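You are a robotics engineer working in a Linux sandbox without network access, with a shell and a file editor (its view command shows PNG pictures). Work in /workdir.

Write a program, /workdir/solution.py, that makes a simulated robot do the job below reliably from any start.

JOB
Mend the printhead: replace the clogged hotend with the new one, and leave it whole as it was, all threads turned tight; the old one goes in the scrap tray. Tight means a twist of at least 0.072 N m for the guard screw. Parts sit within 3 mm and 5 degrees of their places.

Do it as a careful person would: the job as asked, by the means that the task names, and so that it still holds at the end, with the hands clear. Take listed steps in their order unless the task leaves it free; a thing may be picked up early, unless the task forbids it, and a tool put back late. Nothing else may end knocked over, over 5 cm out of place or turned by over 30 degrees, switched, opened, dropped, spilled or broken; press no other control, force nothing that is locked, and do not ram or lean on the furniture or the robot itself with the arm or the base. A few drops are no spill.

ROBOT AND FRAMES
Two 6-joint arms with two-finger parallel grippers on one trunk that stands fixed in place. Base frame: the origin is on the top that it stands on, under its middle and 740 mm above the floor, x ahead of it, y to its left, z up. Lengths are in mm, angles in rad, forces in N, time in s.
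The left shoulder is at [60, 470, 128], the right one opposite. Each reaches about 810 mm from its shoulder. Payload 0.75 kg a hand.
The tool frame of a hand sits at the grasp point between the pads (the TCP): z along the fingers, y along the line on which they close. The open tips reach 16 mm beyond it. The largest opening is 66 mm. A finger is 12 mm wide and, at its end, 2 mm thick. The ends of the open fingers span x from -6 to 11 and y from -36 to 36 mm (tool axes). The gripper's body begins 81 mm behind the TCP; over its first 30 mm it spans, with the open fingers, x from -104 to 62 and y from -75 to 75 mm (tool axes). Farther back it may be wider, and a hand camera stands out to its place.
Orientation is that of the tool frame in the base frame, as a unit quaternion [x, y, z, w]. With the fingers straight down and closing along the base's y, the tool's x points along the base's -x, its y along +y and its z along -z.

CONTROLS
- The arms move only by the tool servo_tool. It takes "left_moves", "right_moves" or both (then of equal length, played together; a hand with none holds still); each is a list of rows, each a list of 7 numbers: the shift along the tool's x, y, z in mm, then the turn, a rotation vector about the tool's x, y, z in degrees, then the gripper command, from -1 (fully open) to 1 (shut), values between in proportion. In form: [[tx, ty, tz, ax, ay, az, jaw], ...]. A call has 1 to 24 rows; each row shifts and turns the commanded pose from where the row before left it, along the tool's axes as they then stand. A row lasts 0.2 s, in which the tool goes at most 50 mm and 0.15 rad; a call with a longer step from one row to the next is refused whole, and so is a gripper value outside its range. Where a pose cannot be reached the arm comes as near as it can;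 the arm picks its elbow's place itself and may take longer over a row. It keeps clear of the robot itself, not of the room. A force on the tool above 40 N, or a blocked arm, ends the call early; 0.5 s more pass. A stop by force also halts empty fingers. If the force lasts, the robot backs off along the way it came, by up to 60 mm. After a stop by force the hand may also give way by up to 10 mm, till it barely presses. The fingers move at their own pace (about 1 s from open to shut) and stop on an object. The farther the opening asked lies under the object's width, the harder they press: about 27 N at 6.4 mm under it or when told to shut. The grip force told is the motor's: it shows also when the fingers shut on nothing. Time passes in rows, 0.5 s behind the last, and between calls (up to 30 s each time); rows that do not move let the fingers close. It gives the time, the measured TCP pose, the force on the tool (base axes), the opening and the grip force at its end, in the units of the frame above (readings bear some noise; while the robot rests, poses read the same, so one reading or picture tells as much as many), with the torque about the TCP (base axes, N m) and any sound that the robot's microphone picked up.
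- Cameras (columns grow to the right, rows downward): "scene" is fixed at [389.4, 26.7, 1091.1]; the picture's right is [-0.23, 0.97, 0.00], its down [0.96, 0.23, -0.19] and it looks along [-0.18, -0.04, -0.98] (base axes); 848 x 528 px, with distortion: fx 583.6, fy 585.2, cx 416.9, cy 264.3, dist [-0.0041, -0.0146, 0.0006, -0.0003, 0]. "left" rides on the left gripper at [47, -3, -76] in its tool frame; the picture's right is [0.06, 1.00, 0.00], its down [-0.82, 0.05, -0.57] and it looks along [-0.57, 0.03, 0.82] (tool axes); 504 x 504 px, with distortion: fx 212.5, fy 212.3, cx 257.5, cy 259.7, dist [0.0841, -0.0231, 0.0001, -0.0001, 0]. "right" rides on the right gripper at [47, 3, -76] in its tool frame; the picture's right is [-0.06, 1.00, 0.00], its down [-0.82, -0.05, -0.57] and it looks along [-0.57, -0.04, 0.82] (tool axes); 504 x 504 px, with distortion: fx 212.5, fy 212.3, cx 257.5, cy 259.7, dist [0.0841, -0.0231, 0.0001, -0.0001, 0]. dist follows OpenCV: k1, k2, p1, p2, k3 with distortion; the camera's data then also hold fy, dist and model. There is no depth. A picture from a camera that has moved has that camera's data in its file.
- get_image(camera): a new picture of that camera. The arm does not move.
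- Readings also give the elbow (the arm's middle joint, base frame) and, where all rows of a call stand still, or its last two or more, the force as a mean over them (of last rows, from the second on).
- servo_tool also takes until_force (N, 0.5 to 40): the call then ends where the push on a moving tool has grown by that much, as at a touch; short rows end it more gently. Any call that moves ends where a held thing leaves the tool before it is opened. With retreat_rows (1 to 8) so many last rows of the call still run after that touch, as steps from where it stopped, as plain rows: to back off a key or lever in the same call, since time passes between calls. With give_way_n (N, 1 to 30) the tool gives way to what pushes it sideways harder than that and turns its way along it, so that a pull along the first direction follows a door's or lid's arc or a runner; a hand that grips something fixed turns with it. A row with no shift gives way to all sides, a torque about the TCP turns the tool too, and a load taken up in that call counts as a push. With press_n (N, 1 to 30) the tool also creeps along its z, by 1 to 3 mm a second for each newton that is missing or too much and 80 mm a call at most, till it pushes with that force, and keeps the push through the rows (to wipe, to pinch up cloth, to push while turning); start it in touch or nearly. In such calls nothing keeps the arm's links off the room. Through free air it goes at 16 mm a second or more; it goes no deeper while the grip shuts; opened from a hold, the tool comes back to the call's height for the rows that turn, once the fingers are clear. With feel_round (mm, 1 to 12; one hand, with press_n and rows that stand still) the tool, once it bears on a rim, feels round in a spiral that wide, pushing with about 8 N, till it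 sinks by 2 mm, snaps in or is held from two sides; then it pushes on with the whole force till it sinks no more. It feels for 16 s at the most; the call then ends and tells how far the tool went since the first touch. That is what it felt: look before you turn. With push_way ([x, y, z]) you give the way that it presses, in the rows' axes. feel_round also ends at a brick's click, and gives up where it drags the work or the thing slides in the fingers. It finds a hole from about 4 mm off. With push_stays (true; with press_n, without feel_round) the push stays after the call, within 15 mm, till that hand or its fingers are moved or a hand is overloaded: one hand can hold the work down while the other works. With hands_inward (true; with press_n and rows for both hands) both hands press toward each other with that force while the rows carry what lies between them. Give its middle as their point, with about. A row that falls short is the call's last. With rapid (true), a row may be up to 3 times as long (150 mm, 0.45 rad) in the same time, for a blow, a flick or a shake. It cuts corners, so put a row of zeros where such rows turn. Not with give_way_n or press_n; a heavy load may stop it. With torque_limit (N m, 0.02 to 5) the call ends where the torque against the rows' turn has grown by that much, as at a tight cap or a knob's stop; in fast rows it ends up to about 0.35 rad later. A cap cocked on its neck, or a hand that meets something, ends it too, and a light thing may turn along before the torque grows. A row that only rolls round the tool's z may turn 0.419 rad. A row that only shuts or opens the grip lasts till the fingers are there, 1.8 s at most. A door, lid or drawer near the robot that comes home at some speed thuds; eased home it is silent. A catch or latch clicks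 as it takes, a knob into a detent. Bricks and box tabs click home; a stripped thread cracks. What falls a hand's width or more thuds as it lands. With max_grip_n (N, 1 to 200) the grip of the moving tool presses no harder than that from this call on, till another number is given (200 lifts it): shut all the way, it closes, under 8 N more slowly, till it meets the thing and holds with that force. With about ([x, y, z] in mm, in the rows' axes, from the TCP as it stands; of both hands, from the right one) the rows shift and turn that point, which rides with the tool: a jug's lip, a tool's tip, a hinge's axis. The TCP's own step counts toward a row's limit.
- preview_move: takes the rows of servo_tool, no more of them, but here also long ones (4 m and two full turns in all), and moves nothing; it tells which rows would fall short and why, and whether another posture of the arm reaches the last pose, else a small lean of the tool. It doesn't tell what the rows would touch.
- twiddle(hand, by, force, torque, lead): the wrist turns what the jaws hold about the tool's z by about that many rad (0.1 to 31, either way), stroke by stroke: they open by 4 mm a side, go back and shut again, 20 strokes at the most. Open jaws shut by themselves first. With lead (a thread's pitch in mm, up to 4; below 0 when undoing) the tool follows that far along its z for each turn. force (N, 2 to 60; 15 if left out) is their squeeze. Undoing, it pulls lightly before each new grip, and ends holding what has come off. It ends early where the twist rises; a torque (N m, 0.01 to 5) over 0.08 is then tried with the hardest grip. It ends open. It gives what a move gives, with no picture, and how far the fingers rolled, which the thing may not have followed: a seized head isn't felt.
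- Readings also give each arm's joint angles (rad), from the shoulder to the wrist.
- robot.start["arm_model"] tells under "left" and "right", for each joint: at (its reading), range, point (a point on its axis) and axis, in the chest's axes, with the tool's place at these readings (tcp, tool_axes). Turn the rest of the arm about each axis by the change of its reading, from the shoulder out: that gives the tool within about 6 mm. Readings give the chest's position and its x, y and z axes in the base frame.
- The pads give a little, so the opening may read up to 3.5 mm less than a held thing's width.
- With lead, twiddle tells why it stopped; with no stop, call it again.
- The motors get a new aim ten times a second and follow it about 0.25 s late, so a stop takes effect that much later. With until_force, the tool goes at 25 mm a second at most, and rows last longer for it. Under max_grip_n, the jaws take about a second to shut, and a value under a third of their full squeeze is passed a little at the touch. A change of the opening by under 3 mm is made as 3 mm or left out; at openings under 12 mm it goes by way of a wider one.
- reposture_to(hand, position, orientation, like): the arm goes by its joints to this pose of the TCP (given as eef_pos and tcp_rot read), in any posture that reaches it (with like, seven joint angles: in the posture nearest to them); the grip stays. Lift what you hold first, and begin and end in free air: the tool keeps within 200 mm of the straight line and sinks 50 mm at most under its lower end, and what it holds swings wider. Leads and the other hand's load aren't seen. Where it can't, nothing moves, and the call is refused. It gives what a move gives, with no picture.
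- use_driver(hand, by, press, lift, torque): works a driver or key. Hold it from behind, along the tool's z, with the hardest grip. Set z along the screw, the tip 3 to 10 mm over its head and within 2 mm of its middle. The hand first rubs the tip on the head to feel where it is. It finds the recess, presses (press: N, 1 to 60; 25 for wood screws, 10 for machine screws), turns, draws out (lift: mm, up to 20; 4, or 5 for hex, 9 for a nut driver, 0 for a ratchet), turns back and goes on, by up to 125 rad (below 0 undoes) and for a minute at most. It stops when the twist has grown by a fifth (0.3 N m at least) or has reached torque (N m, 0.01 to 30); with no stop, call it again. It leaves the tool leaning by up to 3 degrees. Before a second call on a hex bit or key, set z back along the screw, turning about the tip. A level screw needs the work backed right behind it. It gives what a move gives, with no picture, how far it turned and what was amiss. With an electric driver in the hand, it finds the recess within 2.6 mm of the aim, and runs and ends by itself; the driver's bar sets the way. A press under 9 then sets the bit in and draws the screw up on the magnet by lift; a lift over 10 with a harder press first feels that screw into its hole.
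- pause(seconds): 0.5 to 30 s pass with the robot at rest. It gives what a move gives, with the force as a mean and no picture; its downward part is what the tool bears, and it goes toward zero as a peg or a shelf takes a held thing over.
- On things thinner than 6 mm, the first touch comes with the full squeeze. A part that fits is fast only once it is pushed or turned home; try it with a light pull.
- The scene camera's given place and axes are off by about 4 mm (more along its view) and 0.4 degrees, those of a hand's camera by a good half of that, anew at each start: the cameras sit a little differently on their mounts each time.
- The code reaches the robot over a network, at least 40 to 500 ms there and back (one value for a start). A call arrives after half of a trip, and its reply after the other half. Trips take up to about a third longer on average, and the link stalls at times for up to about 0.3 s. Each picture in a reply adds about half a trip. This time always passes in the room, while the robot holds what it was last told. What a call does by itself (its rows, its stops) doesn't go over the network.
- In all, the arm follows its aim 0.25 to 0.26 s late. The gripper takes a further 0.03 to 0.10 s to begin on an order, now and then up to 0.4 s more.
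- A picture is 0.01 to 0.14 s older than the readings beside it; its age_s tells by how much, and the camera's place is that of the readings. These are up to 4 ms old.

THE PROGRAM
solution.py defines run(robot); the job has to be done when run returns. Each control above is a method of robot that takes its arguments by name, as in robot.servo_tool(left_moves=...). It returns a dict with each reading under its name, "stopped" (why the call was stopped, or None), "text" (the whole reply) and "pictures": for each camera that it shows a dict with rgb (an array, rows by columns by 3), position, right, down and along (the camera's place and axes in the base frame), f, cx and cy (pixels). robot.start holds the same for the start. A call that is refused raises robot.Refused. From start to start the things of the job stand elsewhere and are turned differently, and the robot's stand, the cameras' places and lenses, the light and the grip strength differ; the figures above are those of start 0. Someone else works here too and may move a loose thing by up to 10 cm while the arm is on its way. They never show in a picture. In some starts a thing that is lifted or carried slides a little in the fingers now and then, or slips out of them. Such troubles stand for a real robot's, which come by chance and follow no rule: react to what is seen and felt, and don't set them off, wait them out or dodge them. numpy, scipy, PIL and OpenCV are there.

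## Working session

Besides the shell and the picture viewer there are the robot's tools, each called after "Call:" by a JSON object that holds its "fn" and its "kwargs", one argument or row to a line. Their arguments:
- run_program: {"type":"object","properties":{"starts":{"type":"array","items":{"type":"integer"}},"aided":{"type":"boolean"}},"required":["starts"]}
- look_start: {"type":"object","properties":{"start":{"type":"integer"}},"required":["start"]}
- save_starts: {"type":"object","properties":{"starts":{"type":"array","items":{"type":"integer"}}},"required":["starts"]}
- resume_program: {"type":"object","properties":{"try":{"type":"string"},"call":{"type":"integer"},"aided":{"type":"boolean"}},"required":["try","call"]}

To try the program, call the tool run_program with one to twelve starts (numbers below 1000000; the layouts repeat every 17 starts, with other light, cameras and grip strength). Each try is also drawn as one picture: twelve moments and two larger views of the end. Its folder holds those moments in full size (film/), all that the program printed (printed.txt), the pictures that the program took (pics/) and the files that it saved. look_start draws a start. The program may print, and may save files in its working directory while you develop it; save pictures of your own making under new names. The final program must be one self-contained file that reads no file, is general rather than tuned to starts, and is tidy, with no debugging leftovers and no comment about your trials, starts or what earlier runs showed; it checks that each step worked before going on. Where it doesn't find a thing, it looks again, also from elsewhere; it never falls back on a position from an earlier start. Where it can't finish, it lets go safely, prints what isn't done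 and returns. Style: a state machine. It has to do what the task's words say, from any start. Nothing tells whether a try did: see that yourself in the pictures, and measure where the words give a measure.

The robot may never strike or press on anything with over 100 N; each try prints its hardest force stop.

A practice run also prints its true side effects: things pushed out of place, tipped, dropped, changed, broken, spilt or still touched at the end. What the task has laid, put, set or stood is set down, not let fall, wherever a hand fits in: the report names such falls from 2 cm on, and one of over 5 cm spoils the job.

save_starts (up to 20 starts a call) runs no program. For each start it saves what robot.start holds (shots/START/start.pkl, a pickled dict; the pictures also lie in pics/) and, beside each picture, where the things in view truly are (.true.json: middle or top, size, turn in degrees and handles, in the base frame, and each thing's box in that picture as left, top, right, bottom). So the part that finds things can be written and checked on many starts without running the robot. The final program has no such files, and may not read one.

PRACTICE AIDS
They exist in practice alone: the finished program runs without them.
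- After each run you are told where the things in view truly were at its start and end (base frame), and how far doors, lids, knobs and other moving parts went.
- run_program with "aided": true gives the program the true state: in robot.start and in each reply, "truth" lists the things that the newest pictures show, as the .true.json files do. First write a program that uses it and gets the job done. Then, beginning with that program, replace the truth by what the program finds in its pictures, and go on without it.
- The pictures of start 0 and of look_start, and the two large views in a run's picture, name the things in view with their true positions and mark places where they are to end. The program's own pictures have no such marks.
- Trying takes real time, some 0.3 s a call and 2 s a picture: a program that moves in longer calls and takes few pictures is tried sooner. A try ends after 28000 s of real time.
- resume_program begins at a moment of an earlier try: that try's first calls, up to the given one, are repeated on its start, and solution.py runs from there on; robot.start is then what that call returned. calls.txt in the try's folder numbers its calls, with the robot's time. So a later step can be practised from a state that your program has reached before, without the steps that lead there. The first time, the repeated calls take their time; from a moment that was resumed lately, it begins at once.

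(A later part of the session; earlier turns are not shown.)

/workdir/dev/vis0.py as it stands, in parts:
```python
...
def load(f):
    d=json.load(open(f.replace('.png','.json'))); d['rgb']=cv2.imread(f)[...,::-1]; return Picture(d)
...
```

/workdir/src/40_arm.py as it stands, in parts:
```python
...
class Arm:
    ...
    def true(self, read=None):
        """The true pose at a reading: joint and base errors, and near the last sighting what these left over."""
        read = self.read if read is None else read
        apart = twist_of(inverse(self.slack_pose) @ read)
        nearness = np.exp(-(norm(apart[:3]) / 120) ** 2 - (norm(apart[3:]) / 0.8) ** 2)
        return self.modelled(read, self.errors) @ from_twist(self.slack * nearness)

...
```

```bash
cd /workdir && cat src/30_shapes.py src/40_arm.py dev/dbg.py dev/x.py dev/mk.sh
```

```text
# --------------------------------------------------------------------------- what the things look like
# The printhead's frame lies on the table under the carriage's middle, x from the nozzle to the motor.
# Each part is described where it sits in that frame.

POST_X, POST_Y, POST_TOP = -7.0, 30.0, 54.0
GUARD_TOP = 57.0
TIP = 16.0


def nest_edges(eye):
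    return [outline(rectangle(-71.5, 71.5, -47.5, 47.5, 6), 5.7, 12.5, eye, TEAL),
            outline(hole(rectangle(-67.2, 67.2, -43, 43, 8)), None, 12.5, eye, TEAL),
            outline(rectangle(-80, 80, -65.9, 65.9, 10), 0, 3.7, eye, PALE)]


def carriage_edges(eye):
    return [outline(circle(41.1, 0, 7.85, 16), 40.9, 40.9, eye, DARK)]


def guard_edges(eye):
    return [outline(rectangle(-52, 0, -38, 38, 3.5, 7), 52.8, GUARD_TOP, eye, YELLOW)]


def finger_lines(opening):
    """For each finger, in the tool's frame: the corners of its outline as the hand's camera sees it."""
    corners = np.array([(13.67, 13.45, -10), (8.87, 0.69, TIP), (8.87, 0, TIP), (-1.25, -0.05, TIP), (-10.58, 2.52, -10)])
    return [(corners + (0, opening / 2, 0)) * (1, side, 1) for side in (1, -1)]


def finger_shape(opening):
    rows = []
    for corners, side in zip(finger_lines(opening), (1, -1)):
        for first, outward, shares in ((0, X, np.linspace(0, 0.9, 14)), (2, -Y * side, np.linspace(0.2, 0.8, 8)),
                                       (3, -Y * side, np.linspace(0.1, 1.3, 14))):
            way = corners[first + 1] - corners[first]
            rows.append(edges(corners[first] + shares[:, None] * way, outward, unit(way), DARK))
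    return Shape(lambda eye: rows)


def blank_fingers(picture, mount, opening):
    """Marks what the fingers and the gripper hide in a hand camera's picture."""
    hidden = np.zeros(picture.clear.shape, np.uint8)
    for corners, side in zip(finger_lines(opening), (1, -1)):
        back, far = corners[1] + 2.6 * (corners[0] - corners[1]), corners[3] + 3 * (corners[4] - corners[3])
        knuckle = np.array([(29, opening / 2 + 4, -45), (29, 95, -45), (-25, 95, -62), (-25, opening / 2 + 4, -62)])
        for polygon in ([back, corners[1], corners[3], far, far + (0, side * 90, 0)], knuckle * (1, side, 1)):
            dense = np.vstack([np.linspace(a, b, 12) for a, b in zip(polygon, np.roll(polygon, -1, 0))])
            cv2.fillPoly(hidden, [np.round(picture.project(apply(inverse(mount), dense))).astype(np.int32)], 1)
    hidden[int(0.93 * len(hidden)):] = 1
    picture.clear[cv2.dilate(hidden, np.ones((7, 7), np.uint8)) > 0] = 0


NEST = Shape(nest_edges)
CARRIAGE = Shape(carriage_edges, [(19, 64, -23, 23, 12, 42), (0, 20, -20, 20, 12, 30), (32, 50, -28, -21, 12, 36),
                                  (-13, -1, 24, 36, 12, 54), (-13, -1, -36, -24, 12, 54)])
GUARD = Shape(guard_edges, [(-53, 1, -39, 39, 52, 57)])
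STACK = Shape(guard_edges, [(-53, 1, -39, 39, 38, 57), (-66, 0, -22, 22, 12, 40), (-15, 1, -39, 39, 12, 40)])


def driver_edges(eye):
    """The electric driver: its frame lies at the bit's tip, z up its axis, x toward the way bar's green end."""
    rows = [silhouette((-21, 21, -21, 21, 110, 220), 5.5, eye, GREEN)]
    if abs(eye[1]) > 45:
        pad = rectangle(-13, 13, 124.3, 189.6, 4)
        outward = np.c_[pad[:, 2], np.zeros(len(pad)), pad[:, 3]]
        points = np.c_[pad[:, 0], np.full(len(pad), np.sign(eye[1]) * 21.4), pad[:, 1]]
        rows.append(edges(points, outward, np.cross(outward, Y), (0.3, -1.0, 0.2)))
    return rows


DRIVER = Shape(driver_edges, [(-21, 21, -21, 21, 110, 220), (-13, 13, -13, 13, 86, 110)])


# --------------------------------------------------------------------------- the arms

UPPER_ARM, ELBOW_OFFSET, FOREARM, HAND = np.hypot(60, 300), np.arctan2(60, 300), 300.0, 199.8
FULL_OPENING = 66.0
JOINT_LAG = np.array([0.0035, 0.008, 0.006, 0.003, 0.001, 0.005])


def jaw_for(opening):
    return float(np.clip(1 - 2 * opening / FULL_OPENING, -1, 1))


def path_between(start, end, step, turn_step=0.11):
    """Evenly spaced poses along the straight way from start to end, end included."""
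    turn = turn_of(inverse(start) @ end)
    count = int(max(1, np.ceil(norm(end[:3, 3] - start[:3, 3]) / step), np.ceil(norm(turn) / turn_step)))
    return [pose(start[:3, 3] + (end[:3, 3] - start[:3, 3]) * share, (start @ pose(turn=turn * share))[:3, :3])
            for share in np.arange(1, count + 1) / count]


class Arm:
    """One arm: its kinematics, what its readings are off by, and moves to true poses."""

    def __init__(self, robot, side):
        self.robot, self.side = robot, side
        model = robot.start["arm_model"][side]
        self.shoulder = np.array(model["point"][1]) + robot.start["chest position"]
        self.sense = np.sign(model["axis"][0][2])
        self.limits = np.delete(model["range"], 2, 0)
        self.note(robot.start)
        self.command = self.read.copy()
        self.jaw = jaw_for(self.opening)
        self.mount = inverse(self.read) @ Picture(robot.start["pictures"][side]).camera
        self.errors = np.zeros(12)
        self.sightings = []
        self.slack = np.zeros(6)
        self.slack_pose = self.read
        self.lag = np.array([-JOINT_LAG, JOINT_LAG])

    # ---- kinematics

    def links(self, q):
        """The elbow's and the wrist's place and the tool's pose at joint angles q."""
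        base = spin(Z, self.sense * q[0])[:3, :3]
        elbow = self.shoulder + base @ [np.sin(q[1] + ELBOW_OFFSET), 0, np.cos(q[1] + ELBOW_OFFSET)] * UPPER_ARM
        forearm = base @ spin(Y, q[1] + q[2])[:3, :3]
        wrist = elbow + forearm[:, 2] * FOREARM
        turn = forearm @ (spin(Z, self.sense * q[3]) @ spin(Y, q[4]) @ spin(Z, self.sense * q[5]))[:3, :3]
        return elbow, wrist, pose(wrist + turn[:, 2] * HAND, turn)

    def forward(self, q):
        return self.links(q)[2]

    def joints(self, tool):
        """Joint angles for a tool pose, elbow up; stretched out toward it if it is too far."""
        wrist = tool[:3, 3] - tool[:3, 2] * HAND - self.shoulder
        heading = np.arctan2(wrist[1], wrist[0])
        bend = np.arccos(np.clip((wrist @ wrist - UPPER_ARM ** 2 - FOREARM ** 2) / (2 * UPPER_ARM * FOREARM), -1, 1))
        lean = np.arctan2(norm(wrist[:2]), wrist[2]) - np.arctan2(FOREARM * np.sin(bend), UPPER_ARM + FOREARM * np.cos(bend))
        rest = (spin(Z, heading) @ spin(Y, lean + bend))[:3, :3].T @ tool[:3, :3]
        return np.array([self.sense * heading, lean - ELBOW_OFFSET, bend + ELBOW_OFFSET,
                         self.sense * np.arctan2(rest[1, 2], rest[0, 2]), np.arccos(np.clip(rest[2, 2], -1, 1)),
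                         self.sense * np.arctan2(rest[2, 1], -rest[2, 0])])

    # ---- from readings to true poses and back

    def note(self, reply):
        self.reply = reply
        self.read = pose(reply[self.side + "_eef_pos"], Rotation.from_quat(reply[self.side + "_tcp_rot"]).as_matrix())
        self.opening = reply[self.side + "_opening"]
        self.force = np.array(reply.get(self.side + "_mean force", reply[self.side + "_contact_force"]))

    def modelled(self, read, errors):
        return from_twist(errors[6:]) @ self.forward(self.joints(read) + errors[:6])

    def true(self, read=None):
        """The true pose at a reading: joint and base errors, and near the last sighting what these left over."""
        read = self.read if read is None else read
        apart = twist_of(inverse(self.slack_pose) @ read)
        nearness = np.exp(-(norm(apart[:3]) / 120) ** 2 - (norm(apart[3:]) / 0.8) ** 2)
        return self.modelled(read, self.errors) @ from_twist(self.slack * nearness)

    def reading_for(self, target):
        read = target
        for _ in range(5):
            read = read @ inverse(self.true(read)) @ target
        return read

    def sighted(self, tool, covariance):
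        """Takes in that the tool was seen to be truly at this pose."""
        whiten = np.linalg.inv(np.linalg.cholesky(covariance + np.diag([0.6] * 3 + [0.003] * 3) ** 2))
        others = [s for s in self.sightings if norm(twist_of(inverse(s[0]) @ self.read) * (1, 1, 1, 100, 100, 100)) > 20]
        self.sightings = others[-24:] + [(self.read, tool, whiten)]
        sigma = np.r_[0.008, 0.012, 0.015, 0.05, 0.05, 0.05, 4, 4, 2, 0.003, 0.003, 0.003]

        def misses(errors):
            return np.concatenate([w @ twist_of(inverse(self.modelled(r, errors)) @ t) for r, t, w in self.sightings]
                                  + [errors / sigma])

        for _ in range(2 if len(self.sightings) < 3 else 1):
            miss = misses(self.errors)
            slopes = np.column_stack([misses(self.errors + nudge) - miss for nudge in np.diag(sigma * 1e-3)]) * 1e3
            self.errors = self.errors - np.linalg.lstsq(slopes, miss, rcond=None)[0] * sigma
        self.slack = twist_of(inverse(self.modelled(self.read, self.errors)) @ tool)
        self.slack_pose = self.read

    # ---- the hand's camera

    def picture(self, blank=True):
        picture = Picture(self.robot.get_image(camera=self.side)["pictures"][self.side])
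        picture.camera = self.true() @ self.mount
        if blank:
            blank_fingers(picture, self.mount, self.opening)
        return picture

    def calibrate_camera(self):
        """Finds where the camera truly sits on the hand from the outline of the fingers."""
        picture, fingers, given = self.picture(blank=False), finger_shape(self.opening), self.mount

        def mount(x):
            return shift(*x[:3]) @ given @ pose(turn=x[3:])

        steps = np.arange(-8, 8.1, 1)
        places = grid(steps, steps, steps)
        scores = contrast(picture, fingers, [inverse(given) @ shift(*-place) for place in places], 0.9)
        fit = Fit(picture, lambda x: [(fingers, inverse(mount(x)))], [3, 3, 3, 0.003, 0.003, 0.003], (3, 2, 1.5),
                  np.r_[places[scores.argmax()], 0, 0, 0])
        if fit.share[0] > 0.8:
            self.mount = mount(fit.x)
        return fit.share[0] > 0.8

    # ---- moving

    def send(self, commands, opening=None, **options):
        """Plays commanded poses, one a row. Tells whether all of them ran."""
        if opening is not None:
            self.jaw = jaw_for(opening)
        for first in range(0, len(commands), 24):
            rows = []
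            for command in commands[first:first + 24]:
                step = twist_of(inverse(self.command) @ command)
                rows.append([*map(float, step[:3]), *map(float, step[3:] / DEG), self.jaw])
                self.command = command
            self.note(self.robot.servo_tool(**{self.side + "_moves": rows}, **options))
            if self.reply["stopped"]:
                self.command = self.read.copy()
                return False
        return True

    def move(self, target, step=25.0, opening=None, **options):
        """Goes straight to a true pose, leading each joint by what it is known to lag."""
        now, goal = self.joints(self.read), self.joints(self.reading_for(target))
        lead = np.where(goal - now > 0.002, self.lag[1], np.where(goal - now < -0.002, self.lag[0], self.lag.mean(0)))
        end = self.forward(goal + lead)
        ran = self.send(path_between(self.command, end, step) + [end], opening, **options)
        if ran and not options:
            self.learn_lag(now)
        return ran

    def learn_lag(self, before):
        now = self.joints(self.read)
        gap = np.clip(wrap(self.joints(self.command) - now), -0.05, 0.05)
        for joint, moved in enumerate(now - before):
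            if abs(moved) > 0.002:
                way = int(moved > 0)
                change = gap[joint] - self.lag[way, joint]
                self.lag[way, joint] += 0.5 * change
                self.lag[1 - way, joint] += 0.2 * change

    def settle(self, target, within=0.4, tries=10, weights=(1, 1, 0.6)):
        """Creeps up on a true pose through the joints' friction. Gives the distance that is left."""
        wanted = self.reading_for(target)
        goal, urge = self.joints(wanted), np.zeros(6)
        for attempt in range(tries + 1):
            now = self.joints(self.read)
            miss = norm((wanted[:3, 3] - self.read[:3, 3]) * weights)
            wrist_off = np.abs(goal - now)[3:] > (0.008, 0.008, 0.008)
            if (miss < within and not wrist_off.any()) or attempt == tries:
                return miss
            aim = np.r_[now[:3], np.where(wrist_off, goal[3:], now[3:])]
            slopes = np.column_stack([(self.forward(aim + nudge) - self.forward(aim))[:3, 3] for nudge in np.eye(6)[:3] * 1e-4]) * 1e4
            aim[:3] += np.linalg.solve(slopes, wanted[:3, 3] - self.forward(aim)[:3, 3])
            way = np.sign(aim - now) * (np.abs(aim - now) > np.r_[0.6 * within / np.linalg.norm(slopes, axis=0), 0, 0, 0] + 1e-6)
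            urge = np.where(urge * way > 0, urge, 0)
            lead = np.where(way > 0, self.lag[1], np.where(way < 0, self.lag[0], self.lag.mean(0)))
            self.send(path_between(self.command, self.forward(aim + lead + urge), 20))
            stuck = (self.joints(self.read) - now) * way < 0.3 * np.abs(aim - now)
            urge = np.where(stuck, urge + way * 0.0015, 0)
            self.learn_lag(now)

    def grip(self, opening, **options):
        self.send([self.command] * 2, opening, **options)
        return self.opening


# ---- development helpers
import pickle as _pk, os as _os
np.set_printoptions(suppress=True, linewidth=200, precision=2)
_K = np.array([1, 1, 1, 1 / DEG, 1 / DEG, 1 / DEG])
class Tap:
    """Logs every call to log.pkl (pictures only by number)."""
    def __init__(s, r): s._r = r; s.start = r.start; s.Refused = r.Refused; s.log = []; s.n = 0
    def __getattr__(s, k):
        f = getattr(s._r, k)
        def g(**kw):
            r = f(**kw); s.n += 1
            s.log.append((s.n, k, kw, {a: b for a, b in r.items() if a != 'pictures'})); return r
        return g
    def save(s): _pk.dump(s.log, open('log.pkl', 'wb'))
def say(a, tag, H=np.eye(4)):
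    T = inverse(H) @ a.true(); r = a.reply
    print(f'[{a.robot.n}] {tag}: t={r["clock"]:.0f} tip', apply(T, [0, 0, TIP]), 'z', T[:2, 2] / DEG, 'yaw %.1f' % (yaw_of(T) / DEG), 'F', a.force.round(1), 'Tz', r[a.side + '_ft_torque'][2], 'op', a.opening, r[a.side + '_gripper_force'], r['stopped'] or '', r.get('sound', ''))
def overlay(pic, placed, name, z=2):
    im = cv2.resize(pic.rgb.astype('uint8'), None, fx=z, fy=z, interpolation=cv2.INTER_CUBIC)
    for rows, (sh, T) in zip(visible_edges(pic, placed), placed):
        for p in pic.project(apply(T, rows[:, :3])): cv2.circle(im, tuple(int(v) for v in np.round((p * z + (z - 1) / 2) * 16)), 14, (255, 0, 255), -1, cv2.LINE_AA, 4)
    cv2.imwrite(name, im[..., ::-1])
def ck(a, name):
    print('CK', name, a.robot.n)
    _pk.dump((a.robot.n, {k: v for k, v in a.__dict__.items() if k not in ('robot', 'reply')}), open(f'ck_{name}.pkl', 'wb'))
def restore(robot, run, name):
    import glob
    a = Arm.__new__(Arm); robot.n, d = _pk.load(open(glob.glob(f'/workdir/runs/{run}*/ck_{name}.pkl')[0], 'rb')); a.__dict__.update(d); a.robot = robot
    a.note(robot.start if a.side + '_eef_pos' in robot.start else robot.pause(seconds=0.5)); return a
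def look(a,H,shapes,wide=False,name=None):
    pic=a.picture(); T0=a.true()
    def scene(x):
        C=inverse(T0@from_twist(x)@a.mount)@H; return [(s,C) for s in shapes]
    x0=None
    if wide:
        st=np.arange(-8,8.1,.8)*DEG; c=grid(st,st,np.arange(-6,7,3)*DEG)
        piv=a.mount[:3,3]; xs=[twist_of(shift(*piv)@pose(turn=v)@shift(*-piv)) for v in c]
        both=Shape(lambda e:nest_edges(e)+guard_edges(e))
        x0=xs[contrast(pic,both,[scene(x)[0][1] for x in xs],2.5).argmax()]
    f=Fit(pic,scene,[10,10,10,.1,.1,.1] if wide else [1.5,1.5,1.5,.006,.006,.006],(8,6,4,3,2,1.5) if wide else (4,3,2,1.5),x0)
    print(f'[{a.robot.n}] look',f.x*_K,'+-',f.spread*_K,f.hits,f.shown)
    if name: overlay(pic,scene(f.x),name)
    a.sighted(T0@from_twist(f.x),f.covariance)
    return pic
def tip_at(H,p,yaw): return H@downward(np.array(p,float)+[0,0,TIP],yaw*DEG)
def go(a,T):
    R=a.reading_for(T); q0=a.joints(a.read); q1=a.joints(R)
    if abs(q1[5]-q0[5])>2: 
        a.move(a.true(a.forward((q0+q1)/2)))
    a.move(T)
def setup(robot,H,side='left'):
    a=Arm(robot,side)
    go(a,tip_at(H,(10,30,190),180)); m=a.mount; print(a.calibrate_camera(),a.mount[:3,3]-m[:3,3])
    S=[NEST,CARRIAGE,STACK]
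    go(a,tip_at(H,(0,0,130),180)); look(a,H,S,True,'o1.png')
    go(a,tip_at(H,(0,0,110),90)); look(a,H,S,True)
    go(a,tip_at(H,(0,0,100),0)); look(a,H,S,True)
    print(a.errors)
    return a,S
def screws(r): return [(t['centre'],t['yaw'],t['tilt']) for t in r.get('truth',[]) if t['name'] in('guard screw',)]
def truth(a,names=None):
    print('   truth',[(t['name'][:10],t['centre'],t['yaw'],t['tilt']) for t in a.robot.log[-1][3].get('truth',[]) if t['name'] in (names or ('guard screw','fan guard','small fan','fan duct','neck clamp','clogged hotend','new hotend','printhead carriage'))])
def roll(a,ang,dz=0,step=0.3,**kw):
    n=int(np.ceil(abs(ang)/step-1e-6)); c=a.command
    return a.send([c@shift(0,0,dz*k/n)@spin(Z,ang*k/n) for k in range(1,n+1)],**kw)
def lean(p,az,tilt):
    """fingers point toward azimuth az (deg), tilted from vertical; camera below"""
    return downward(np.array(p,float),(az+180)*DEG)@spin(Y,-tilt*DEG)
def snap(a,name):
    pic=a.picture(); _pk.dump(dict(cam=pic.camera,rgb=pic.rgb.astype('uint8'),clear=pic.clear>0,focal=pic.focal,centre=pic.centre,dist=pic.dist,tool=a.true(),read=a.read,truth=a.robot.log[-1][3].get('truth')),open(f's_{name}.pkl','wb')); cv2.imwrite(f's_{name}.png',pic.rgb[...,::-1].astype('uint8')); return pic
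def jgo(a,T):
    q0=a.joints(a.command); q1=a.joints(a.reading_for(T)); n=int(max(1,np.abs(q1-q0).max()/0.06))
    a.send([a.forward(q0+(q1-q0)*k/n) for k in range(1,n+1)]); a.move(T)
def ck2(arms,name):
    print('CK',name,arms[0].robot.n)
    _pk.dump((arms[0].robot.n,[{k:v for k,v in a.__dict__.items() if k not in('robot','reply')} for a in arms]),open(f'ck_{name}.pkl','wb'))
def restore2(robot,run,name):
    import glob
    n,ds=_pk.load(open(glob.glob(f'/workdir/runs/{run}*/ck_{name}.pkl')[0],'rb')); robot.n=n; out=[]
    r=robot.start if 'left_eef_pos' in robot.start else robot.pause(seconds=0.5)
    for d in ds:
        a=Arm.__new__(Arm); a.__dict__.update(d); a.robot=robot; a.note(r); out.append(a)
    return out
_send=Arm.send; GAPS=[]
def _send2(s,*a,**k):
    r=_send(s,*a,**k)
    if r and not k: GAPS.append((s.side,s.joints(s.command),s.joints(s.read),np.r_[s.force,s.reply[s.side+'_ft_torque']],s.read))
    return r
Arm.send=_send2
def locate(pic,shape,T,mid,sigma,reaches=(8,6,4,3,2,1.5),name=None,others=()):
    C=inverse(pic.camera); M=shift(*mid)
    at=lambda x:T@M@from_twist(x)@inverse(M)
    sc=lambda x:[(shape,C@at(x))]+[(s,C@P) for s,P in others]
    f=Fit(pic,sc,sigma,reaches); print('locate',f.x*_K,'+-',f.spread*_K,f.hits,f.shown)
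    if name: overlay(pic,sc(f.x),name)
    return at(f.x)
def dtruth(a):
    for t in a.robot.log[-1][3].get('truth',[]):
        if 'shaft' in t['name']: print('   tip',t['pivot'],t['axis'],'turn',t['now'],end='')
        if 'way bar' in t['name']: print('   bar',t['now'],end='')
        if t['name']=='guard screw': print('   scr',t['centre'],t['yaw'],end='')
    print()
#!/bin/bash
cd /workdir; cat src/[1-4]*.py dev/dbg.py "$@" > solution.py; python3 -m py_compile solution.py
```

```bash
cd /workdir && for f in dev/e6.py dev/e7.py dev/e8.py dev/e9.py dev/sn.py dev/crop.py dev/lay.py; do echo "# $f"; cat $f; done; tail -30 runs/017_start2/printed.txt; tail -5 runs/017_start2/calls.txt; python3 dev/lay.py
```

```text
# dev/e6.py
def run(robot):
    robot=Tap(robot); H=flat(188,70)
    try:
        a=restore(robot,'007','g0'); S=[NEST,CARRIAGE,STACK]
        def sy(): return [t['yaw'] for t in a.reply['truth'] if t['name']=='guard screw' and t['centre'][1]>70][0]
        a.grip(17); a.picture()
        for op,dx,P in ((0,3.8,15),(0,3.8,28),(4,0,25),(6,0,25),(6,3.8,25),(7.5,0,25),(7.5,2,25)):
          for L in (.06,.1):
            T=tip_at(H,(-7,30,63),110)@shift(-dx,0,0)
            a.move(T,opening=op); a.grip(op); a.settle(T,0.4); o=a.opening
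            a.send([a.command]*10,press_n=P); say(a,'pressed',H)
            y0=yaw_of(a.true())/DEG; s0=sy(); c=a.command
            ok=a.send([c@shift(dx,0,0)@spin(Z,k*8*DEG)@shift(-dx,0,0) for k in range(1,8)],torque_limit=L,press_n=P)
            print(op,dx,P,'L',L,'wrist',round(wrap(yaw_of(a.true())-y0*DEG)/DEG),'screw',s0,sy(),(a.reply['stopped'] or '')[:58],a.reply.get('sound'),o,a.opening,a.reply['left_ft_torque'][2],apply(inverse(H)@a.true(),[dx,0,TIP]))
            if L==.06 and op==0 and P==15: print(a.reply['text'][-300:])
            a.send([a.command],until_force=40); a.command=a.read; a.send([a.read@shift(0,0,-15)])
            if ok: break
    finally: robot.save()
# dev/e7.py
def run(robot):
    robot=Tap(robot); H=flat(188,70); S=[NEST,CARRIAGE,STACK]
    try:
        a,b=restore2(robot,'014','pre')
        D=flat(246.5,-191,-21*DEG,6); sg=[5,5,3,.01,.01,.05]
        D=locate(b.picture(),DRIVER,D,(0,0,160),sg)
        G=lean((0,0,146),90,40)
        b.move(D@G@shift(0,0,-35)); b.settle(D@G@shift(0,0,-35),1)
        D=locate(b.picture(),DRIVER,D,(0,0,160),sg,name='o1.png')
        b.move(D@G); b.settle(D@G,.6); D=locate(snap(b,'open'),DRIVER,D,(0,0,160),sg); say(b,'at')
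        b.grip(0); say(b,'grip'); D=locate(snap(b,'shut'),DRIVER,D,(0,0,160),sg,name='o2.png'); dtruth(b)
        held=inverse(b.true())@D; home=b.read
        for z in (20,45,80):
            b.move(shift(0,0,z)@D@inverse(held),10); say(b,'lift'); dtruth(b)
        D2=locate(snap(b,'up'),DRIVER,b.true()@held,(0,0,160),[2,2,3,.03,.03,.02],name='o3.png'); held=inverse(b.true())@D2
        W=flat(181,40,-12*DEG,80)
        b.move(shift(0,0,30)@W@inverse(held)); b.move(W@inverse(held)); print(b.settle(W@inverse(held))); say(b,'over'); snap(b,'over'); dtruth(b)
        for k,(az,t) in enumerate(((-60,20),(-120,20))):
            jgo(a,lean((181-130*np.cos(az*DEG),40-130*np.sin(az*DEG),130),az,t)); pic=look(a,H,S); snap(a,f'n{k}')
            D3=locate(pic,DRIVER,W,(0,0,160),[4,4,4,.03,.03,.03],name=f'n{k}.png'); print(D3[:3,3],D3[:3,2]); dtruth(a)
        b.held=held; b.home=home; ck2([a,b],'over')
    finally: robot.save(); _pk.dump(GAPS,open('gaps.pkl','wb'))
# dev/e8.py
def run(robot):
    robot=Tap(robot); H=flat(188,70); S=[NEST,CARRIAGE,STACK]
    try:
        a,b=restore2(robot,'015','over'); a.picture(); held=b.held
        for z in (66,60):
            W=flat(182,42.5,-12*DEG,z); b.move(W@inverse(held),5); print(b.settle(W@inverse(held))); dtruth(b)
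        snap(b,'at'); snap(a,'n'); ck2([a,b],'at')
        def st(): 
            T=b.true()@held; print('   est tip',T[:3,3],T[:2,2]/DEG,'F',b.force,'gap',wrap(b.joints(b.command)-b.joints(b.read))*1e3,b.reply.get('sound'),b.reply['stopped'],'t',b.reply['clock']); dtruth(b)
        st()
        for k in range(14):
            b.send([shift(0,0,-2)@b.command]); st()
        b.send([shift(0,0,40)@b.command]); st()
    finally: robot.save(); _pk.dump(GAPS,open('gaps.pkl','wb'))
# dev/e9.py
def run(robot):
    robot=Tap(robot); H=flat(188,70); S=[NEST,CARRIAGE,STACK]
    try:
        a,b=restore2(robot,'015','over'); held=b.held
        W=flat(181,40,-12*DEG,100); b.move(W@inverse(held)); D=b.true()@held
        N=pose((4,-5,109))@lean((0,0,0),-90,70)@spin(Z,-11*DEG)@shift(-3.8,0,-16)
        jgo(a,D@N@shift(0,0,-60)); say(a,'pre'); print(a.joints(a.read))
        D=locate(snap(a,'p'),DRIVER,D,(0,0,160),[5,5,5,.03,.03,.03],name='o1.png')
        a.move(D@N@shift(0,0,-30)); a.settle(D@N@shift(0,0,-30),.8)
        D=locate(snap(a,'q'),DRIVER,D,(0,0,160),[2,2,2,.02,.02,.02],name='o2.png')
        a.move(D@N); a.settle(D@N,.8); snap(a,'r'); dtruth(a); ck2([a,b],'bar')
        for f in (4,8,15,200):
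            a.grip(0,max_grip_n=f); say(a,'squeeze'); dtruth(a)
            if a.opening<46: break
        snap(a,'s'); a.grip(66,max_grip_n=200); snap(a,'t'); dtruth(a); a.move(D@N@shift(0,0,-60))
        D2=locate(snap(b,'up'),DRIVER,b.true()@held,(0,0,160),[2,2,3,.03,.03,.02],name='o3.png'); b.held=inverse(b.true())@D2
        jgo(a,lean((181+130*.5,40+130*.87,130),-120,20)); ck2([a,b],'sw')
    finally: robot.save(); _pk.dump(GAPS,open('gaps.pkl','wb'))
# dev/sn.py
import pickle,sys,glob
sys.path.insert(0,'/workdir/dev')
for f in sorted(glob.glob('/workdir/src/[1-4]*.py')): exec(open(f).read())
from crop import crop,sheet
np.set_printoptions(suppress=True,linewidth=200,precision=2)
def snapload(f):
    d=pickle.load(open(f,'rb')); p=Picture.__new__(Picture); p.rgb=d['rgb'].astype(np.float32); p.log=np.log(cv2.GaussianBlur(p.rgb,(0,0),0.8)+8)
    p.camera=d['cam']; p.focal=d['focal']; p.centre=d['centre']; p.dist=d['dist']; p.clear=d['clear'].astype(np.float32); p.tool=d['tool']; p.read=d['read']; p.truth=d['truth']; return p
def on_plane(p,px,F,axis,val):
    """pixel -> point in frame F on the plane coordinate[axis]=val"""
    o=apply(inverse(F),p.camera[:3,3]); r=p.rays(px)@F[:3,:3]
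    return o+r*((val-o[axis])/r[:,axis:axis+1])
def rectify(p,F,axis,val,a0,a1,b0,b1,s=5,gamma=.7,tick=10):
    """orthophoto of the plane axis=val in frame F; other two axes span a0..a1 (right), b0..b1 (up)"""
    from PIL import Image,ImageDraw
    A=np.arange(a0,a1,1/s)+.5/s; B=np.arange(b1,b0,-1/s)-.5/s; g=np.zeros((len(B),len(A),3)); o=[k for k in range(3) if k!=axis]
    g[...,o[0]]=A[None]; g[...,o[1]]=B[:,None]; g[...,axis]=val
    px=p.pixels(apply(F,g)).astype(np.float32); im=cv2.remap(p.rgb,px[...,0],px[...,1],cv2.INTER_CUBIC)
    im=Image.fromarray((255*(np.clip(im,0,255)/255)**gamma).astype('uint8')); d=ImageDraw.Draw(im)
    for x in range(int(np.ceil(a0/tick))*tick,int(a1),tick):
        d.text(((x-a0)*s-6,0),str(x),fill='cyan')
        for y in range(int(np.ceil(b0/tick))*tick,int(b1),tick): d.rectangle([(x-a0)*s-1,(b1-y)*s-1,(x-a0)*s,(b1-y)*s],fill='cyan')
    for y in range(int(np.ceil(b0/tick))*tick,int(b1),tick): d.text((0,(b1-y)*s-5),str(y),fill='cyan')
    return im
# dev/crop.py
import sys
from PIL import Image, ImageDraw
import numpy as np
def crop(f,x0,y0,x1,y1,s,gamma=1.0,grid=True):
    im=Image.open(f).convert('RGB') if isinstance(f,str) else Image.fromarray(f)
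    im=im.crop((x0,y0,x1,y1)).resize((int((x1-x0)*s),int((y1-y0)*s)),Image.BICUBIC)
    im=Image.fromarray((255*(np.array(im)/255.)**gamma).astype('uint8'))
    if grid:
        d=ImageDraw.Draw(im); st=20 if x1-x0<300 else 50
        for x in range((x0//st+1)*st,x1,st): d.line([((x-x0+.5)*s,0),((x-x0+.5)*s,6)],fill='cyan'); d.text(((x-x0)*s-6,7),str(x),fill='cyan')
        for y in range((y0//st+1)*st,y1,st): d.line([(0,(y-y0+.5)*s),(6,(y-y0+.5)*s)],fill='cyan'); d.text((8,(y-y0)*s-4),str(y),fill='cyan')
    return im
def sheet(ims,cols,out='/tmp/a.png'):
    w=max(i.width for i in ims); h=max(i.height for i in ims)
    W=Image.new('RGB',(w*cols,h*((len(ims)+cols-1)//cols)))
    for k,i in enumerate(ims): W.paste(i,((k%cols)*w,(k//cols)*h))
    W.save(out)
if __name__=='__main__':
    a=sys.argv; crop(a[1],*map(int,a[2:6]),float(a[6]),float(a[7]) if len(a)>7 else 1).save('/tmp/a.png')
# dev/lay.py
import json,glob,numpy as np
def layout(s):
    out={}
    for f in glob.glob(f'/workdir/shots/{s}/pics/*.true.json'):
        d=json.load(open(f)); d=d if isinstance(d,list) else d['things']
        for t in d:
            if 'centre' in t: out.setdefault(t['name'][:22],t)
    return out
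if __name__=='__main__':
  for s in range(17):
    L=layout(s); c=L['printhead carriage']; C=np.array(c['centre'][:2]); sg=np.sign(C[1])
    near=np.array([60,470*sg]); far=np.array([60,-470*sg])
    u=-1 if c['yaw']>0 else 1
    S=[C+[-7*u,d] for d in (30,-30)]
    def dd(n):
        if n not in L: return '-'
        p=np.array(L[n]['centre'][:2]); return '%s y%d N%d F%d'%(p.astype(int),L[n].get('yaw',0),np.linalg.norm(p-near),np.linalg.norm(p-far))
    wb=[t for k,t in L.items() if k.startswith('way')]
    print(s,C,'scr N',[int(np.linalg.norm(p-near)) for p in S],'F',[int(np.linalg.norm(p-far)) for p in S],'| E',dd('electric cross screwdr'),'| M',dd('cross screwdriver'),'| bar',wb and wb[0]['now'])
[86] pre: t=115 tip [196.5   88.25 229.57] z [-11.06 -52.73] yaw 108.7 F [ 5.2 -4.6  0.2] Tz -0.12 op 66.0 0.0  
[ 0.8  -0.26  2.28  1.49  0.87 -1.66]
locate [ 0.54 -3.45  2.04  2.76  0.38  2.43] +- [0.24 0.36 0.09 0.39 0.14 0.85] [111] [125]
locate [ 0.1   0.95  0.59 -0.77  0.02 -0.2 ] +- [0.17 0.23 0.11 0.24 0.13 0.6 ] [95] [118]
   scr [181.0, 100.0, 54.0] -90.0   scr [181.0, 40.0, 54.0] -90.0   bar -5.0   tip [180.0, 40.0, 99.0] [0.0, 0.0, 1.0] turn -0.0
CK bar 92
[93] squeeze: t=124 tip [181.97  31.19 212.58] z [ -9.16 -52.36] yaw 107.5 F [-2.1  4.9 -0.5] Tz -0.21 op 47.6 2.4  
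   scr [181.0, 100.0, 54.0] -90.0   scr [181.0, 40.0, 54.0] -90.0   bar 5.0   tip [184.0, 38.0, 100.0] [0.0, 0.0, 1.0] turn -0.0
[94] squeeze: t=125 tip [182.48  30.95 213.03] z [ -9.1  -52.42] yaw 106.5 F [-1.5  3.7  1.2] Tz 0.07 op 46.8 7.8  
   scr [181.0, 100.0, 54.0] -90.0   scr [181.0, 40.0, 54.0] -90.0   bar 5.0   tip [184.0, 38.0, 100.0] [0.0, 0.0, 1.0] turn -0.0
[95] squeeze: t=126 tip [182.51  30.81 213.09] z [ -8.96 -52.49] yaw 106.4 F [-2.3  2.8  0.2] Tz 0.05 op 46.8 12.4  
   scr [181.0, 100.0, 54.0] -90.0   scr [181.0, 40.0, 54.0] -90.0   bar 5.0   tip [184.0, 38.0, 100.0] [0.0, 0.0, 1.0] turn -0.0
[96] squeeze: t=127 tip [182.79  30.83 212.86] z [ -9.03 -52.46] yaw 106.5 F [-2.4  2.8  0. ] Tz 0.12 op 46.3 32.8  
   scr [181.0, 100.0, 54.0] -90.0   scr [181.0, 40.0, 54.0] -90.0   bar 5.0   tip [184.0, 38.0, 100.0] [0.0, 0.0, 1.0] turn -0.0
   scr [181.0, 100.0, 54.0] -90.0   scr [181.0, 40.0, 54.0] -90.0   bar 5.0   tip [184.0, 39.0, 100.0] [0.0, 0.0, 1.0] turn -0.0
locate [-0.13 -0.11 -0.15 -0.1   0.03 -0.11] +- [0.13 0.1  0.07 0.2  0.08 0.49] [52] [66]
CK sw 103
99 128.8 s get_image
100 130.2 s servo_tool
101 130.3 s get_image
102 134.6 s servo_tool
103 135.5 s servo_tool
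0 [ 112. -170.] scr N [335, 276] F [612, 672] | E [ 81 223] y66 N693 F247 | M - | bar []
1 [138. 120.] scr N [327, 386] F [624, 564] | E [ 277 -250] y-103 N751 F309 | M [ 296 -169] y-103 N681 F382 | bar -5.0
2 [188.  70.] scr N [389, 446] F [582, 524] | E [ 247 -191] y-111 N686 F335 | M [ 276 -113] y-111 N621 F417 | bar -5.0
3 [  62. -120.] scr N [380, 320] F [560, 620] | E [-22 270] y87 N744 F216 | M [-26 187] y87 N662 F295 | bar []
4 [ 88. 170.] scr N [270, 330] F [670, 610] | E [ 195 -162] y-92 N646 F336 | M - | bar -5.0
5 [188.  70.] scr N [389, 446] F [582, 524] | E [ 338 -288] y-12 N807 F332 | M [ 286 -221] y-53 N727 F336 | bar -5.0
6 [138.  70.] scr N [376, 435] F [574, 514] | E [ 148 -243] y-94 N718 F243 | M [ 152 -160] y-94 N636 F323 | bar -5.0
7 [188.  70.] scr N [389, 446] F [582, 524] | E [ 324 -303] y-79 N816 F312 | M [ 307 -222] y-79 N734 F350 | bar -5.0
8 [138. 120.] scr N [327, 386] F [624, 564] | E [ 169 -211] y-76 N689 F281 | M [ 148 -131] y-76 N607 F350 | bar []
9 [188.  70.] scr N [389, 446] F [582, 524] | E [ 190 -260] y-88 N741 F246 | M [ 186 -177] y-88 N659 F318 | bar -5.0
10 [188.  70.] scr N [389, 446] F [582, 524] | E [ 251 -211] y-54 N707 F321 | M [ 201 -145] y-54 N630 F354 | bar -5.0
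11 [138.  70.] scr N [376, 435] F [574, 514] | E [ 233 -321] y-101 N809 F228 | M [ 248 -239] y-101 N733 F297 | bar []
12 [188. 120.] scr N [342, 398] F [631, 572] | E [ 254 -184] y-97 N682 F345 | M [ 263 -101] y-97 N606 F421 | bar -5.0
13 [188.  70.] scr N [389, 446] F [582, 524] | E [ 182 -283] y-89 N762 F223 | M [ 180 -200] y-89 N680 F295 | bar -5.0
14 [188.  70.] scr N [389, 446] F [582, 524] | E [ 221 -320] y-109 N806 F220 | M [ 247 -241] y-109 N735 F295 | bar -5.0
15 [188.  70.] scr N [389, 446] F [582, 524] | E [ 291 -197] y-85 N705 F357 | M [ 283 -114] y-85 N625 F420 | bar -5.0
16 [138. 120.] scr N [327, 386] F [624, 564] | E [ 200 -248] y-64 N731 F262 | M [ 163 -174] y-64 N652 F313 | bar -5.0
```

```bash
cd /workdir && tail -40 runs/016_start2/printed.txt; ls runs/017_start2 runs/017_start2/film; cat shots/2/*.true.json 2>/dev/null | head -c 100; ls shots/2 shots/2/*
```

```text
1.0426010410027886
   scr [181.0, 100.0, 54.0] -90.0   scr [181.0, 40.0, 54.0] -90.0   bar -5.0   tip [182.0, 40.0, 63.0] [-0.01, 0.0, 1.0] turn -0.0
0.31808188366339013
   scr [181.0, 100.0, 54.0] -89.0   scr [181.0, 40.0, 54.0] -90.0   bar -5.0   tip [181.0, 40.0, 59.0] [0.0, 0.0, 1.0] turn -0.0
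CK at 103
   est tip [181.59  42.05  59.72] [0.08 0.1 ] F [ -2.1 -11.9  -5.7] gap [ -3.7    3.34 -19.95  17.9   -4.12  -9.45] None None t 124.5
   scr [181.0, 100.0, 54.0] -89.0   scr [181.0, 40.0, 54.0] -90.0   bar -5.0   tip [181.0, 40.0, 59.0] [0.0, 0.0, 1.0] turn -0.0
   est tip [181.56  42.    59.71] [-0.02  0.16] F [-1.1 -9.8 -2.3] gap [ -5.     4.23 -14.09  21.62 -11.38 -11.91] None None t 125.6
   scr [181.0, 100.0, 54.0] -89.0   scr [181.0, 40.0, 54.0] -90.0   bar -5.0   tip [181.0, 40.0, 59.0] [0.0, 0.0, 1.0] turn -0.0
   est tip [181.56  42.09  59.61] [-0.02  0.16] F [-2.  -5.6  0.8] gap [ -5.06   5.1   -8.82  22.23 -17.5  -12.69] None None t 126.4
   scr [181.0, 100.0, 54.0] -89.0   scr [181.0, 40.0, 54.0] -90.0   bar -5.0   tip [181.0, 40.0, 59.0] [0.0, 0.0, 1.0] turn -0.0
   est tip [181.89  43.85  59.58] [-0.03 -0.17] F [-0.3 -4.6  2.5] gap [ -4.8    5.59  -5.28  21.88 -15.82 -14.03] None None t 127.1
   scr [181.0, 100.0, 54.0] -89.0   scr [181.0, 40.0, 54.0] -90.0   bar -5.0   tip [181.0, 40.0, 59.0] [0.0, 0.01, 1.0] turn -0.0
   est tip [182.3   45.12  59.57] [-0.07 -0.35] F [-0.5 -1.2  4.5] gap [ -4.13   5.4    0.31  20.14 -18.11 -11.28] None None t 127.9
   scr [181.0, 100.0, 54.0] -89.0   scr [181.0, 40.0, 54.0] -90.0   bar -5.0   tip [181.0, 40.0, 59.0] [0.0, 0.02, 1.0] turn -0.0
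   est tip [182.58  47.04  59.44] [-0.16 -0.75] F [0.9 0.7 4.9] gap [ -5.19   6.68   1.78  23.06 -13.58 -15.75] None None t 128.7
   scr [181.0, 100.0, 54.0] -89.0   scr [181.0, 40.0, 54.0] -90.0   bar -5.0   tip [181.0, 40.0, 59.0] [0.0, 0.02, 1.0] turn -0.0
   est tip [182.57  48.01  59.33] [-0.16 -0.93] F [ 0.6 -0.8  6.1] gap [ -5.6    7.64   5.53  24.27 -15.17 -18.78] None None t 129.5
   scr [181.0, 100.0, 54.0] -89.0   scr [181.0, 40.0, 54.0] -90.0   bar -5.0   tip [181.0, 40.0, 59.0] [0.0, 0.03, 1.0] turn -0.0
   est tip [183.02  49.14  59.41] [-0.29 -1.17] F [0.8 2.4 7.8] gap [ -5.82   9.28   8.32  25.37 -14.94 -18.5 ] None None t 130.3
   scr [181.0, 100.0, 54.0] -89.0   scr [181.0, 40.0, 54.0] -90.0   bar -5.0   tip [181.0, 40.0, 58.0] [0.0, 0.03, 1.0] turn -0.0
   est tip [183.14  50.67  58.2 ] [-0.32 -1.53] F [-0.5  0.   8.5] gap [ -5.89  10.4    6.61  24.3   -8.1  -18.21] None None t 131.1
   scr [181.0, 100.0, 54.0] -89.0   scr [181.0, 40.0, 54.0] -50.0   bar -5.0   tip [181.0, 40.0, 58.0] [0.0, 0.04, 1.0] turn 56.3
   est tip [183.35  52.6   58.49] [-0.36 -1.89] F [-0.1  2.1  8.5] gap [ -5.95  11.24  10.38  23.52  -6.46 -18.28] None None t 131.9
   scr [181.0, 100.0, 54.0] -89.0   scr [181.0, 40.0, 54.0] 86.0   bar -5.0   tip [181.0, 40.0, 58.0] [0.0, 0.05, 1.0] turn 191.0
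   est tip [183.79  54.5   58.89] [-0.49 -2.31] F [-0.2  2.3 10.9] gap [ -6.47  13.33  12.1   25.22  -2.49 -20.24] None None t 132.7
   scr [181.0, 100.0, 54.0] -89.0   scr [181.0, 40.0, 54.0] -46.0   bar -5.0   tip [181.0, 40.0, 58.0] [0.0, 0.05, 1.0] turn 418.6
   est tip [184.    56.13  59.3 ] [-0.52 -2.67] F [-0.7  3.7 11.7] gap [ -6.36  15.2   14.77  24.21  -0.79 -19.99] None None t 133.4
   scr [181.0, 100.0, 54.0] -89.0   scr [181.0, 40.0, 55.0] -80.0   bar -5.0   tip [181.0, 40.0, 59.0] [0.01, 0.06, 1.0] turn 744.7
   est tip [184.64  58.86  60.12] [-0.57 -3.18] F [ 0.9  4.3 13. ] gap [ -5.53  15.8   19.27  21.48   2.92 -17.87] None None t 134.2
   scr [181.0, 100.0, 54.0] -89.0   scr [181.0, 40.0, 56.0] -8.0   bar -5.0   tip [181.0, 40.0, 60.0] [0.01, 0.07, 1.0] turn 1175.6
   est tip [184.68  60.65  61.24] [-0.65 -3.6 ] F [ 0.7  5.1 12.4] gap [ -7.28  18.93  21.96  27.13   4.89 -26.7 ] None None t 135.0
   scr [181.0, 100.0, 54.0] -89.0   scr [181.0, 40.0, 57.0] 172.0   bar -5.0   tip [181.0, 40.0, 61.0] [0.01, 0.07, 1.0] turn 1714.5
   est tip [185.    61.89  62.27] [-0.74 -3.96] F [ 0.9  4.2 13.6] gap [ -6.39  22.54  24.22  23.05   5.28 -20.72] None None t 135.8
   scr [181.0, 100.0, 54.0] -89.0   scr [181.0, 40.0, 58.0] 37.0   bar -5.0   tip [181.0, 41.0, 62.0] [0.01, 0.08, 1.0] turn 2299.1
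   est tip [181.37  42.17  66.84] [-0.15  0.49] F [-2.  -9.2 -7.1] gap [ -6.89  -4.   -23.89  22.01   1.5   -7.6 ] None None t 136.6
   scr [181.0, 100.0, 54.0] -89.0   scr [181.0, 40.0, 58.0] 32.0   bar -5.0   tip [180.0, 35.0, 66.0] [0.0, 0.05, 1.0] turn 2633.7
runs/017_start2:
calls.txt
ck_bar.pkl
ck_sw.pkl
film
film.png
gaps.pkl
log.pkl
o1.png
o2.png
o3.png
pics
printed.txt
s_p.pkl
s_p.png
s_q.pkl
s_q.png
s_r.pkl
s_r.png
s_s.pkl
s_s.png
s_t.pkl
s_t.png
s_up.pkl
s_up.png
solution.py

runs/017_start2/film:
00_108s.png
01_108s.png
02_115s.png
03_115s.png
04_115s.png
05_124s.png
06_124s.png
07_135s.png
08_135s.png
09_135s.png
10_136s.png
11_136s.png
shots/2/start.pkl

shots/2:
pics
start.pkl

shots/2/pics:
000_left.json
000_left.png
000_left.true.json
000_right.json
000_right.png
000_right.true.json
000_scene.json
000_scene.png
000_scene.true.json
```

View /workdir/runs/017_start2/film.png

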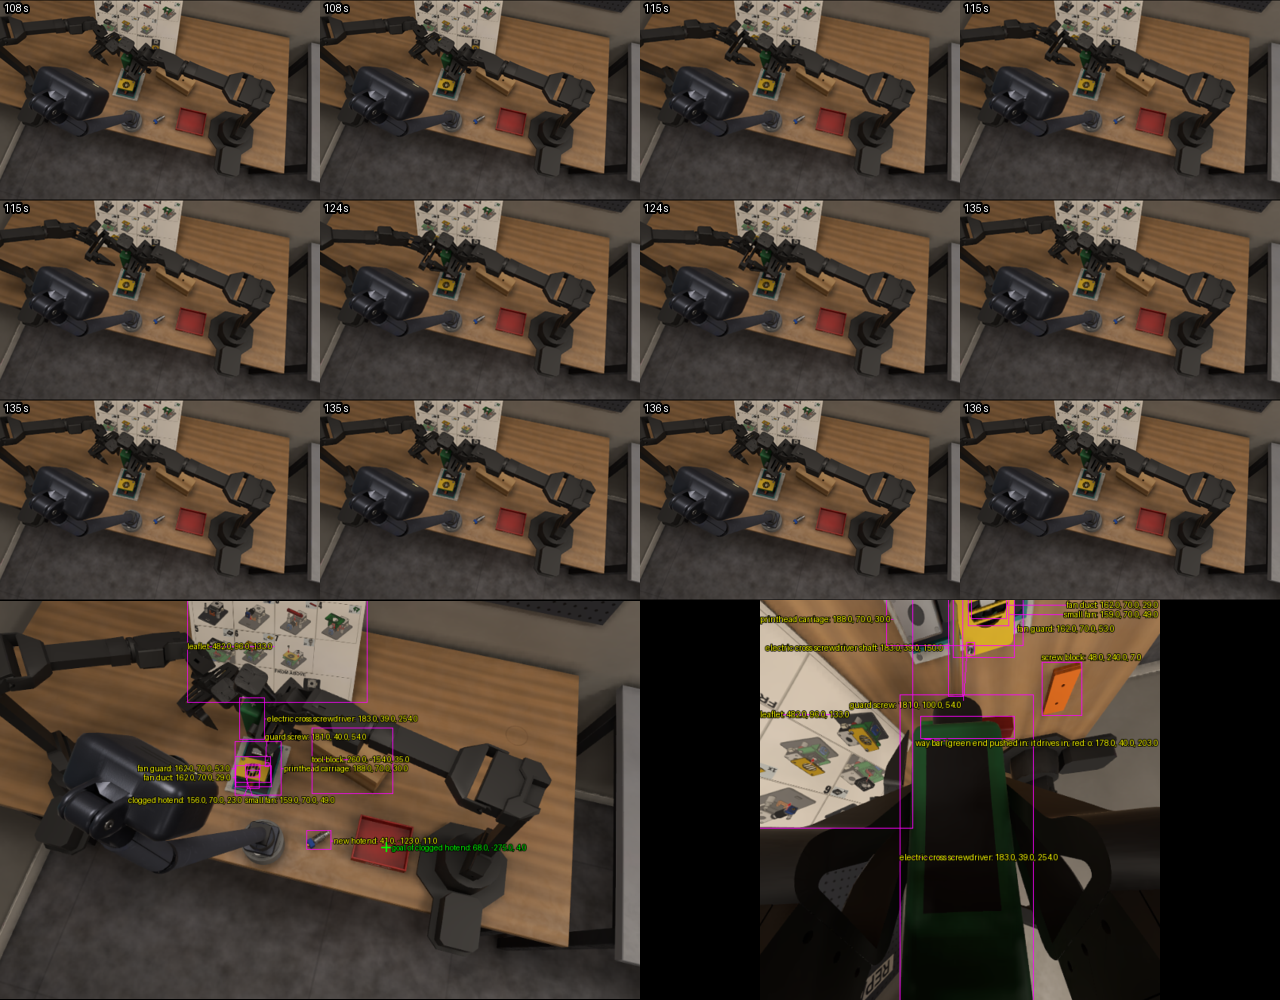

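```bash
cd /workdir && python3 -c "
import json
d=json.load(open('shots/2/pics/000_scene.true.json'))
d=d if isinstance(d,list) else d['things']
for t in d: print({k:v for k,v in t.items() if k!='box'})
"
```

```text
{'name': 'new hotend', 'centre': [41.0, -123.0, 11.0], 'size': [22.0, 64.0, 22.0], 'yaw': -133.0, 'tilt': 0, 'foot_top_z': [0.0, 22.0]}
{'name': 'neck clamp', 'centre': [181.0, 70.0, 35.0], 'size': [76.0, 14.0, 11.0], 'yaw': -90.0, 'tilt': 0, 'foot_top_z': [29.0, 40.0]}
{'name': 'fan duct', 'centre': [162.0, 70.0, 29.0], 'size': [76.0, 52.0, 38.0], 'yaw': -90.0, 'tilt': 0, 'foot_top_z': [10.0, 48.0]}
{'name': 'small fan', 'centre': [159.0, 70.0, 49.0], 'size': [40.0, 40.0, 10.0], 'yaw': -90.0, 'tilt': 0, 'foot_top_z': [44.0, 54.0]}
{'name': 'fan guard', 'centre': [162.0, 70.0, 53.0], 'size': [76.0, 52.0, 7.0], 'yaw': -90.0, 'tilt': 0, 'foot_top_z': [50.0, 57.0]}
{'name': 'guard screw', 'centre': [181.0, 40.0, 54.0], 'size': [9.0, 9.0, 14.0], 'yaw': -90.0, 'tilt': 0, 'foot_top_z': [47.0, 61.0]}
{'name': 'clogged hotend', 'centre': [156.0, 70.0, 23.0], 'size': [22.0, 64.0, 22.0], 'yaw': -90.0, 'tilt': 0, 'foot_top_z': [12.0, 34.0]}
{'name': 'scrap tray', 'top': [68.0, -275.0, 4.0], 'size': [120.0, 100.0], 'yaw': -90.0}
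{'name': 'electric cross screwdriver', 'centre': [247.0, -191.0, 159.0], 'size': [42.0, 42.0, 134.0], 'yaw': -111.0, 'tilt': 0, 'foot_top_z': [92.0, 226.0]}
{'name': 'cross screwdriver', 'centre': [276.0, -113.0, 101.0], 'size': [32.0, 28.0, 190.0], 'yaw': -111.0, 'tilt': 1, 'foot_top_z': [6.0, 196.0]}
{'name': 'way bar (green end pushed in: it drives in; red: o', 'centre': [252.0, -193.0, 108.0], 'moves': 'slides', 'axis': [-0.93, 0.36, 0.01], 'now': -5.0, 'shut_open': [-5.0, 5.0]}
{'name': 'leaflet', 'centre': [482.0, 96.0, 133.0], 'size': [420.0, 193.0, 265.0], 'yaw': -84.0, 'tilt': 0, 'foot_top_z': [0.0, 265.0]}
{'name': 'tool block', 'centre': [261.0, -151.0, 35.0], 'size': [190.0, 70.0, 70.0], 'yaw': -111.0, 'tilt': 0, 'foot_top_z': [0.0, 70.0]}
{'name': 'printhead carriage', 'centre': [188.0, 70.0, 30.0], 'size': [84.0, 132.0, 48.0], 'yaw': -90.0, 'tilt': 0, 'foot_top_z': [6.0, 54.0]}
{'name': 'scrap tray', 'centre': [68.0, -275.0, 13.0], 'size': [130.0, 110.0, 26.0], 'yaw': -90.0, 'tilt': 0, 'foot_top_z': [0.0, 26.0]}
```

```bash
cd /workdir && ls runs/004_start2/pics runs/003_start2/pics runs/002_start2/pics | head -60; ls /tmp/*.png
```

```text
runs/002_start2/pics:
000_left.json
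000_left.png
000_right.json
000_right.png
000_scene.json
000_scene.png
002_left.json
002_left.png

runs/003_start2/pics:
000_left.json
000_left.png
000_right.json
000_right.png
000_scene.json
000_scene.png
002_left.json
002_left.png
006_left.json
006_left.png
008_left.json
008_left.png
050_left.json
050_left.png
053_left.json
053_left.png

runs/004_start2/pics:
000_left.json
000_left.png
000_right.json
000_right.png
000_scene.json
000_scene.png
003_left.json
003_left.png
006_left.json
006_left.png
008_left.json
008_left.png
010_left.json
010_left.png
013_left.json
013_left.png
015_left.json
015_left.png
017_left.json
017_left.png
020_left.json
020_left.png
022_left.json
022_left.png
024_left.json
024_left.png
027_left.json
027_left.png
033_left.json
033_left.png
036_left.json
/tmp/a.png
/tmp/b.png
/tmp/m0.png
/tmp/m1.png
/tmp/m2.png
/tmp/o0.png
/tmp/o1.png
/tmp/o2.png
/tmp/o3.png
/tmp/o4.png
```

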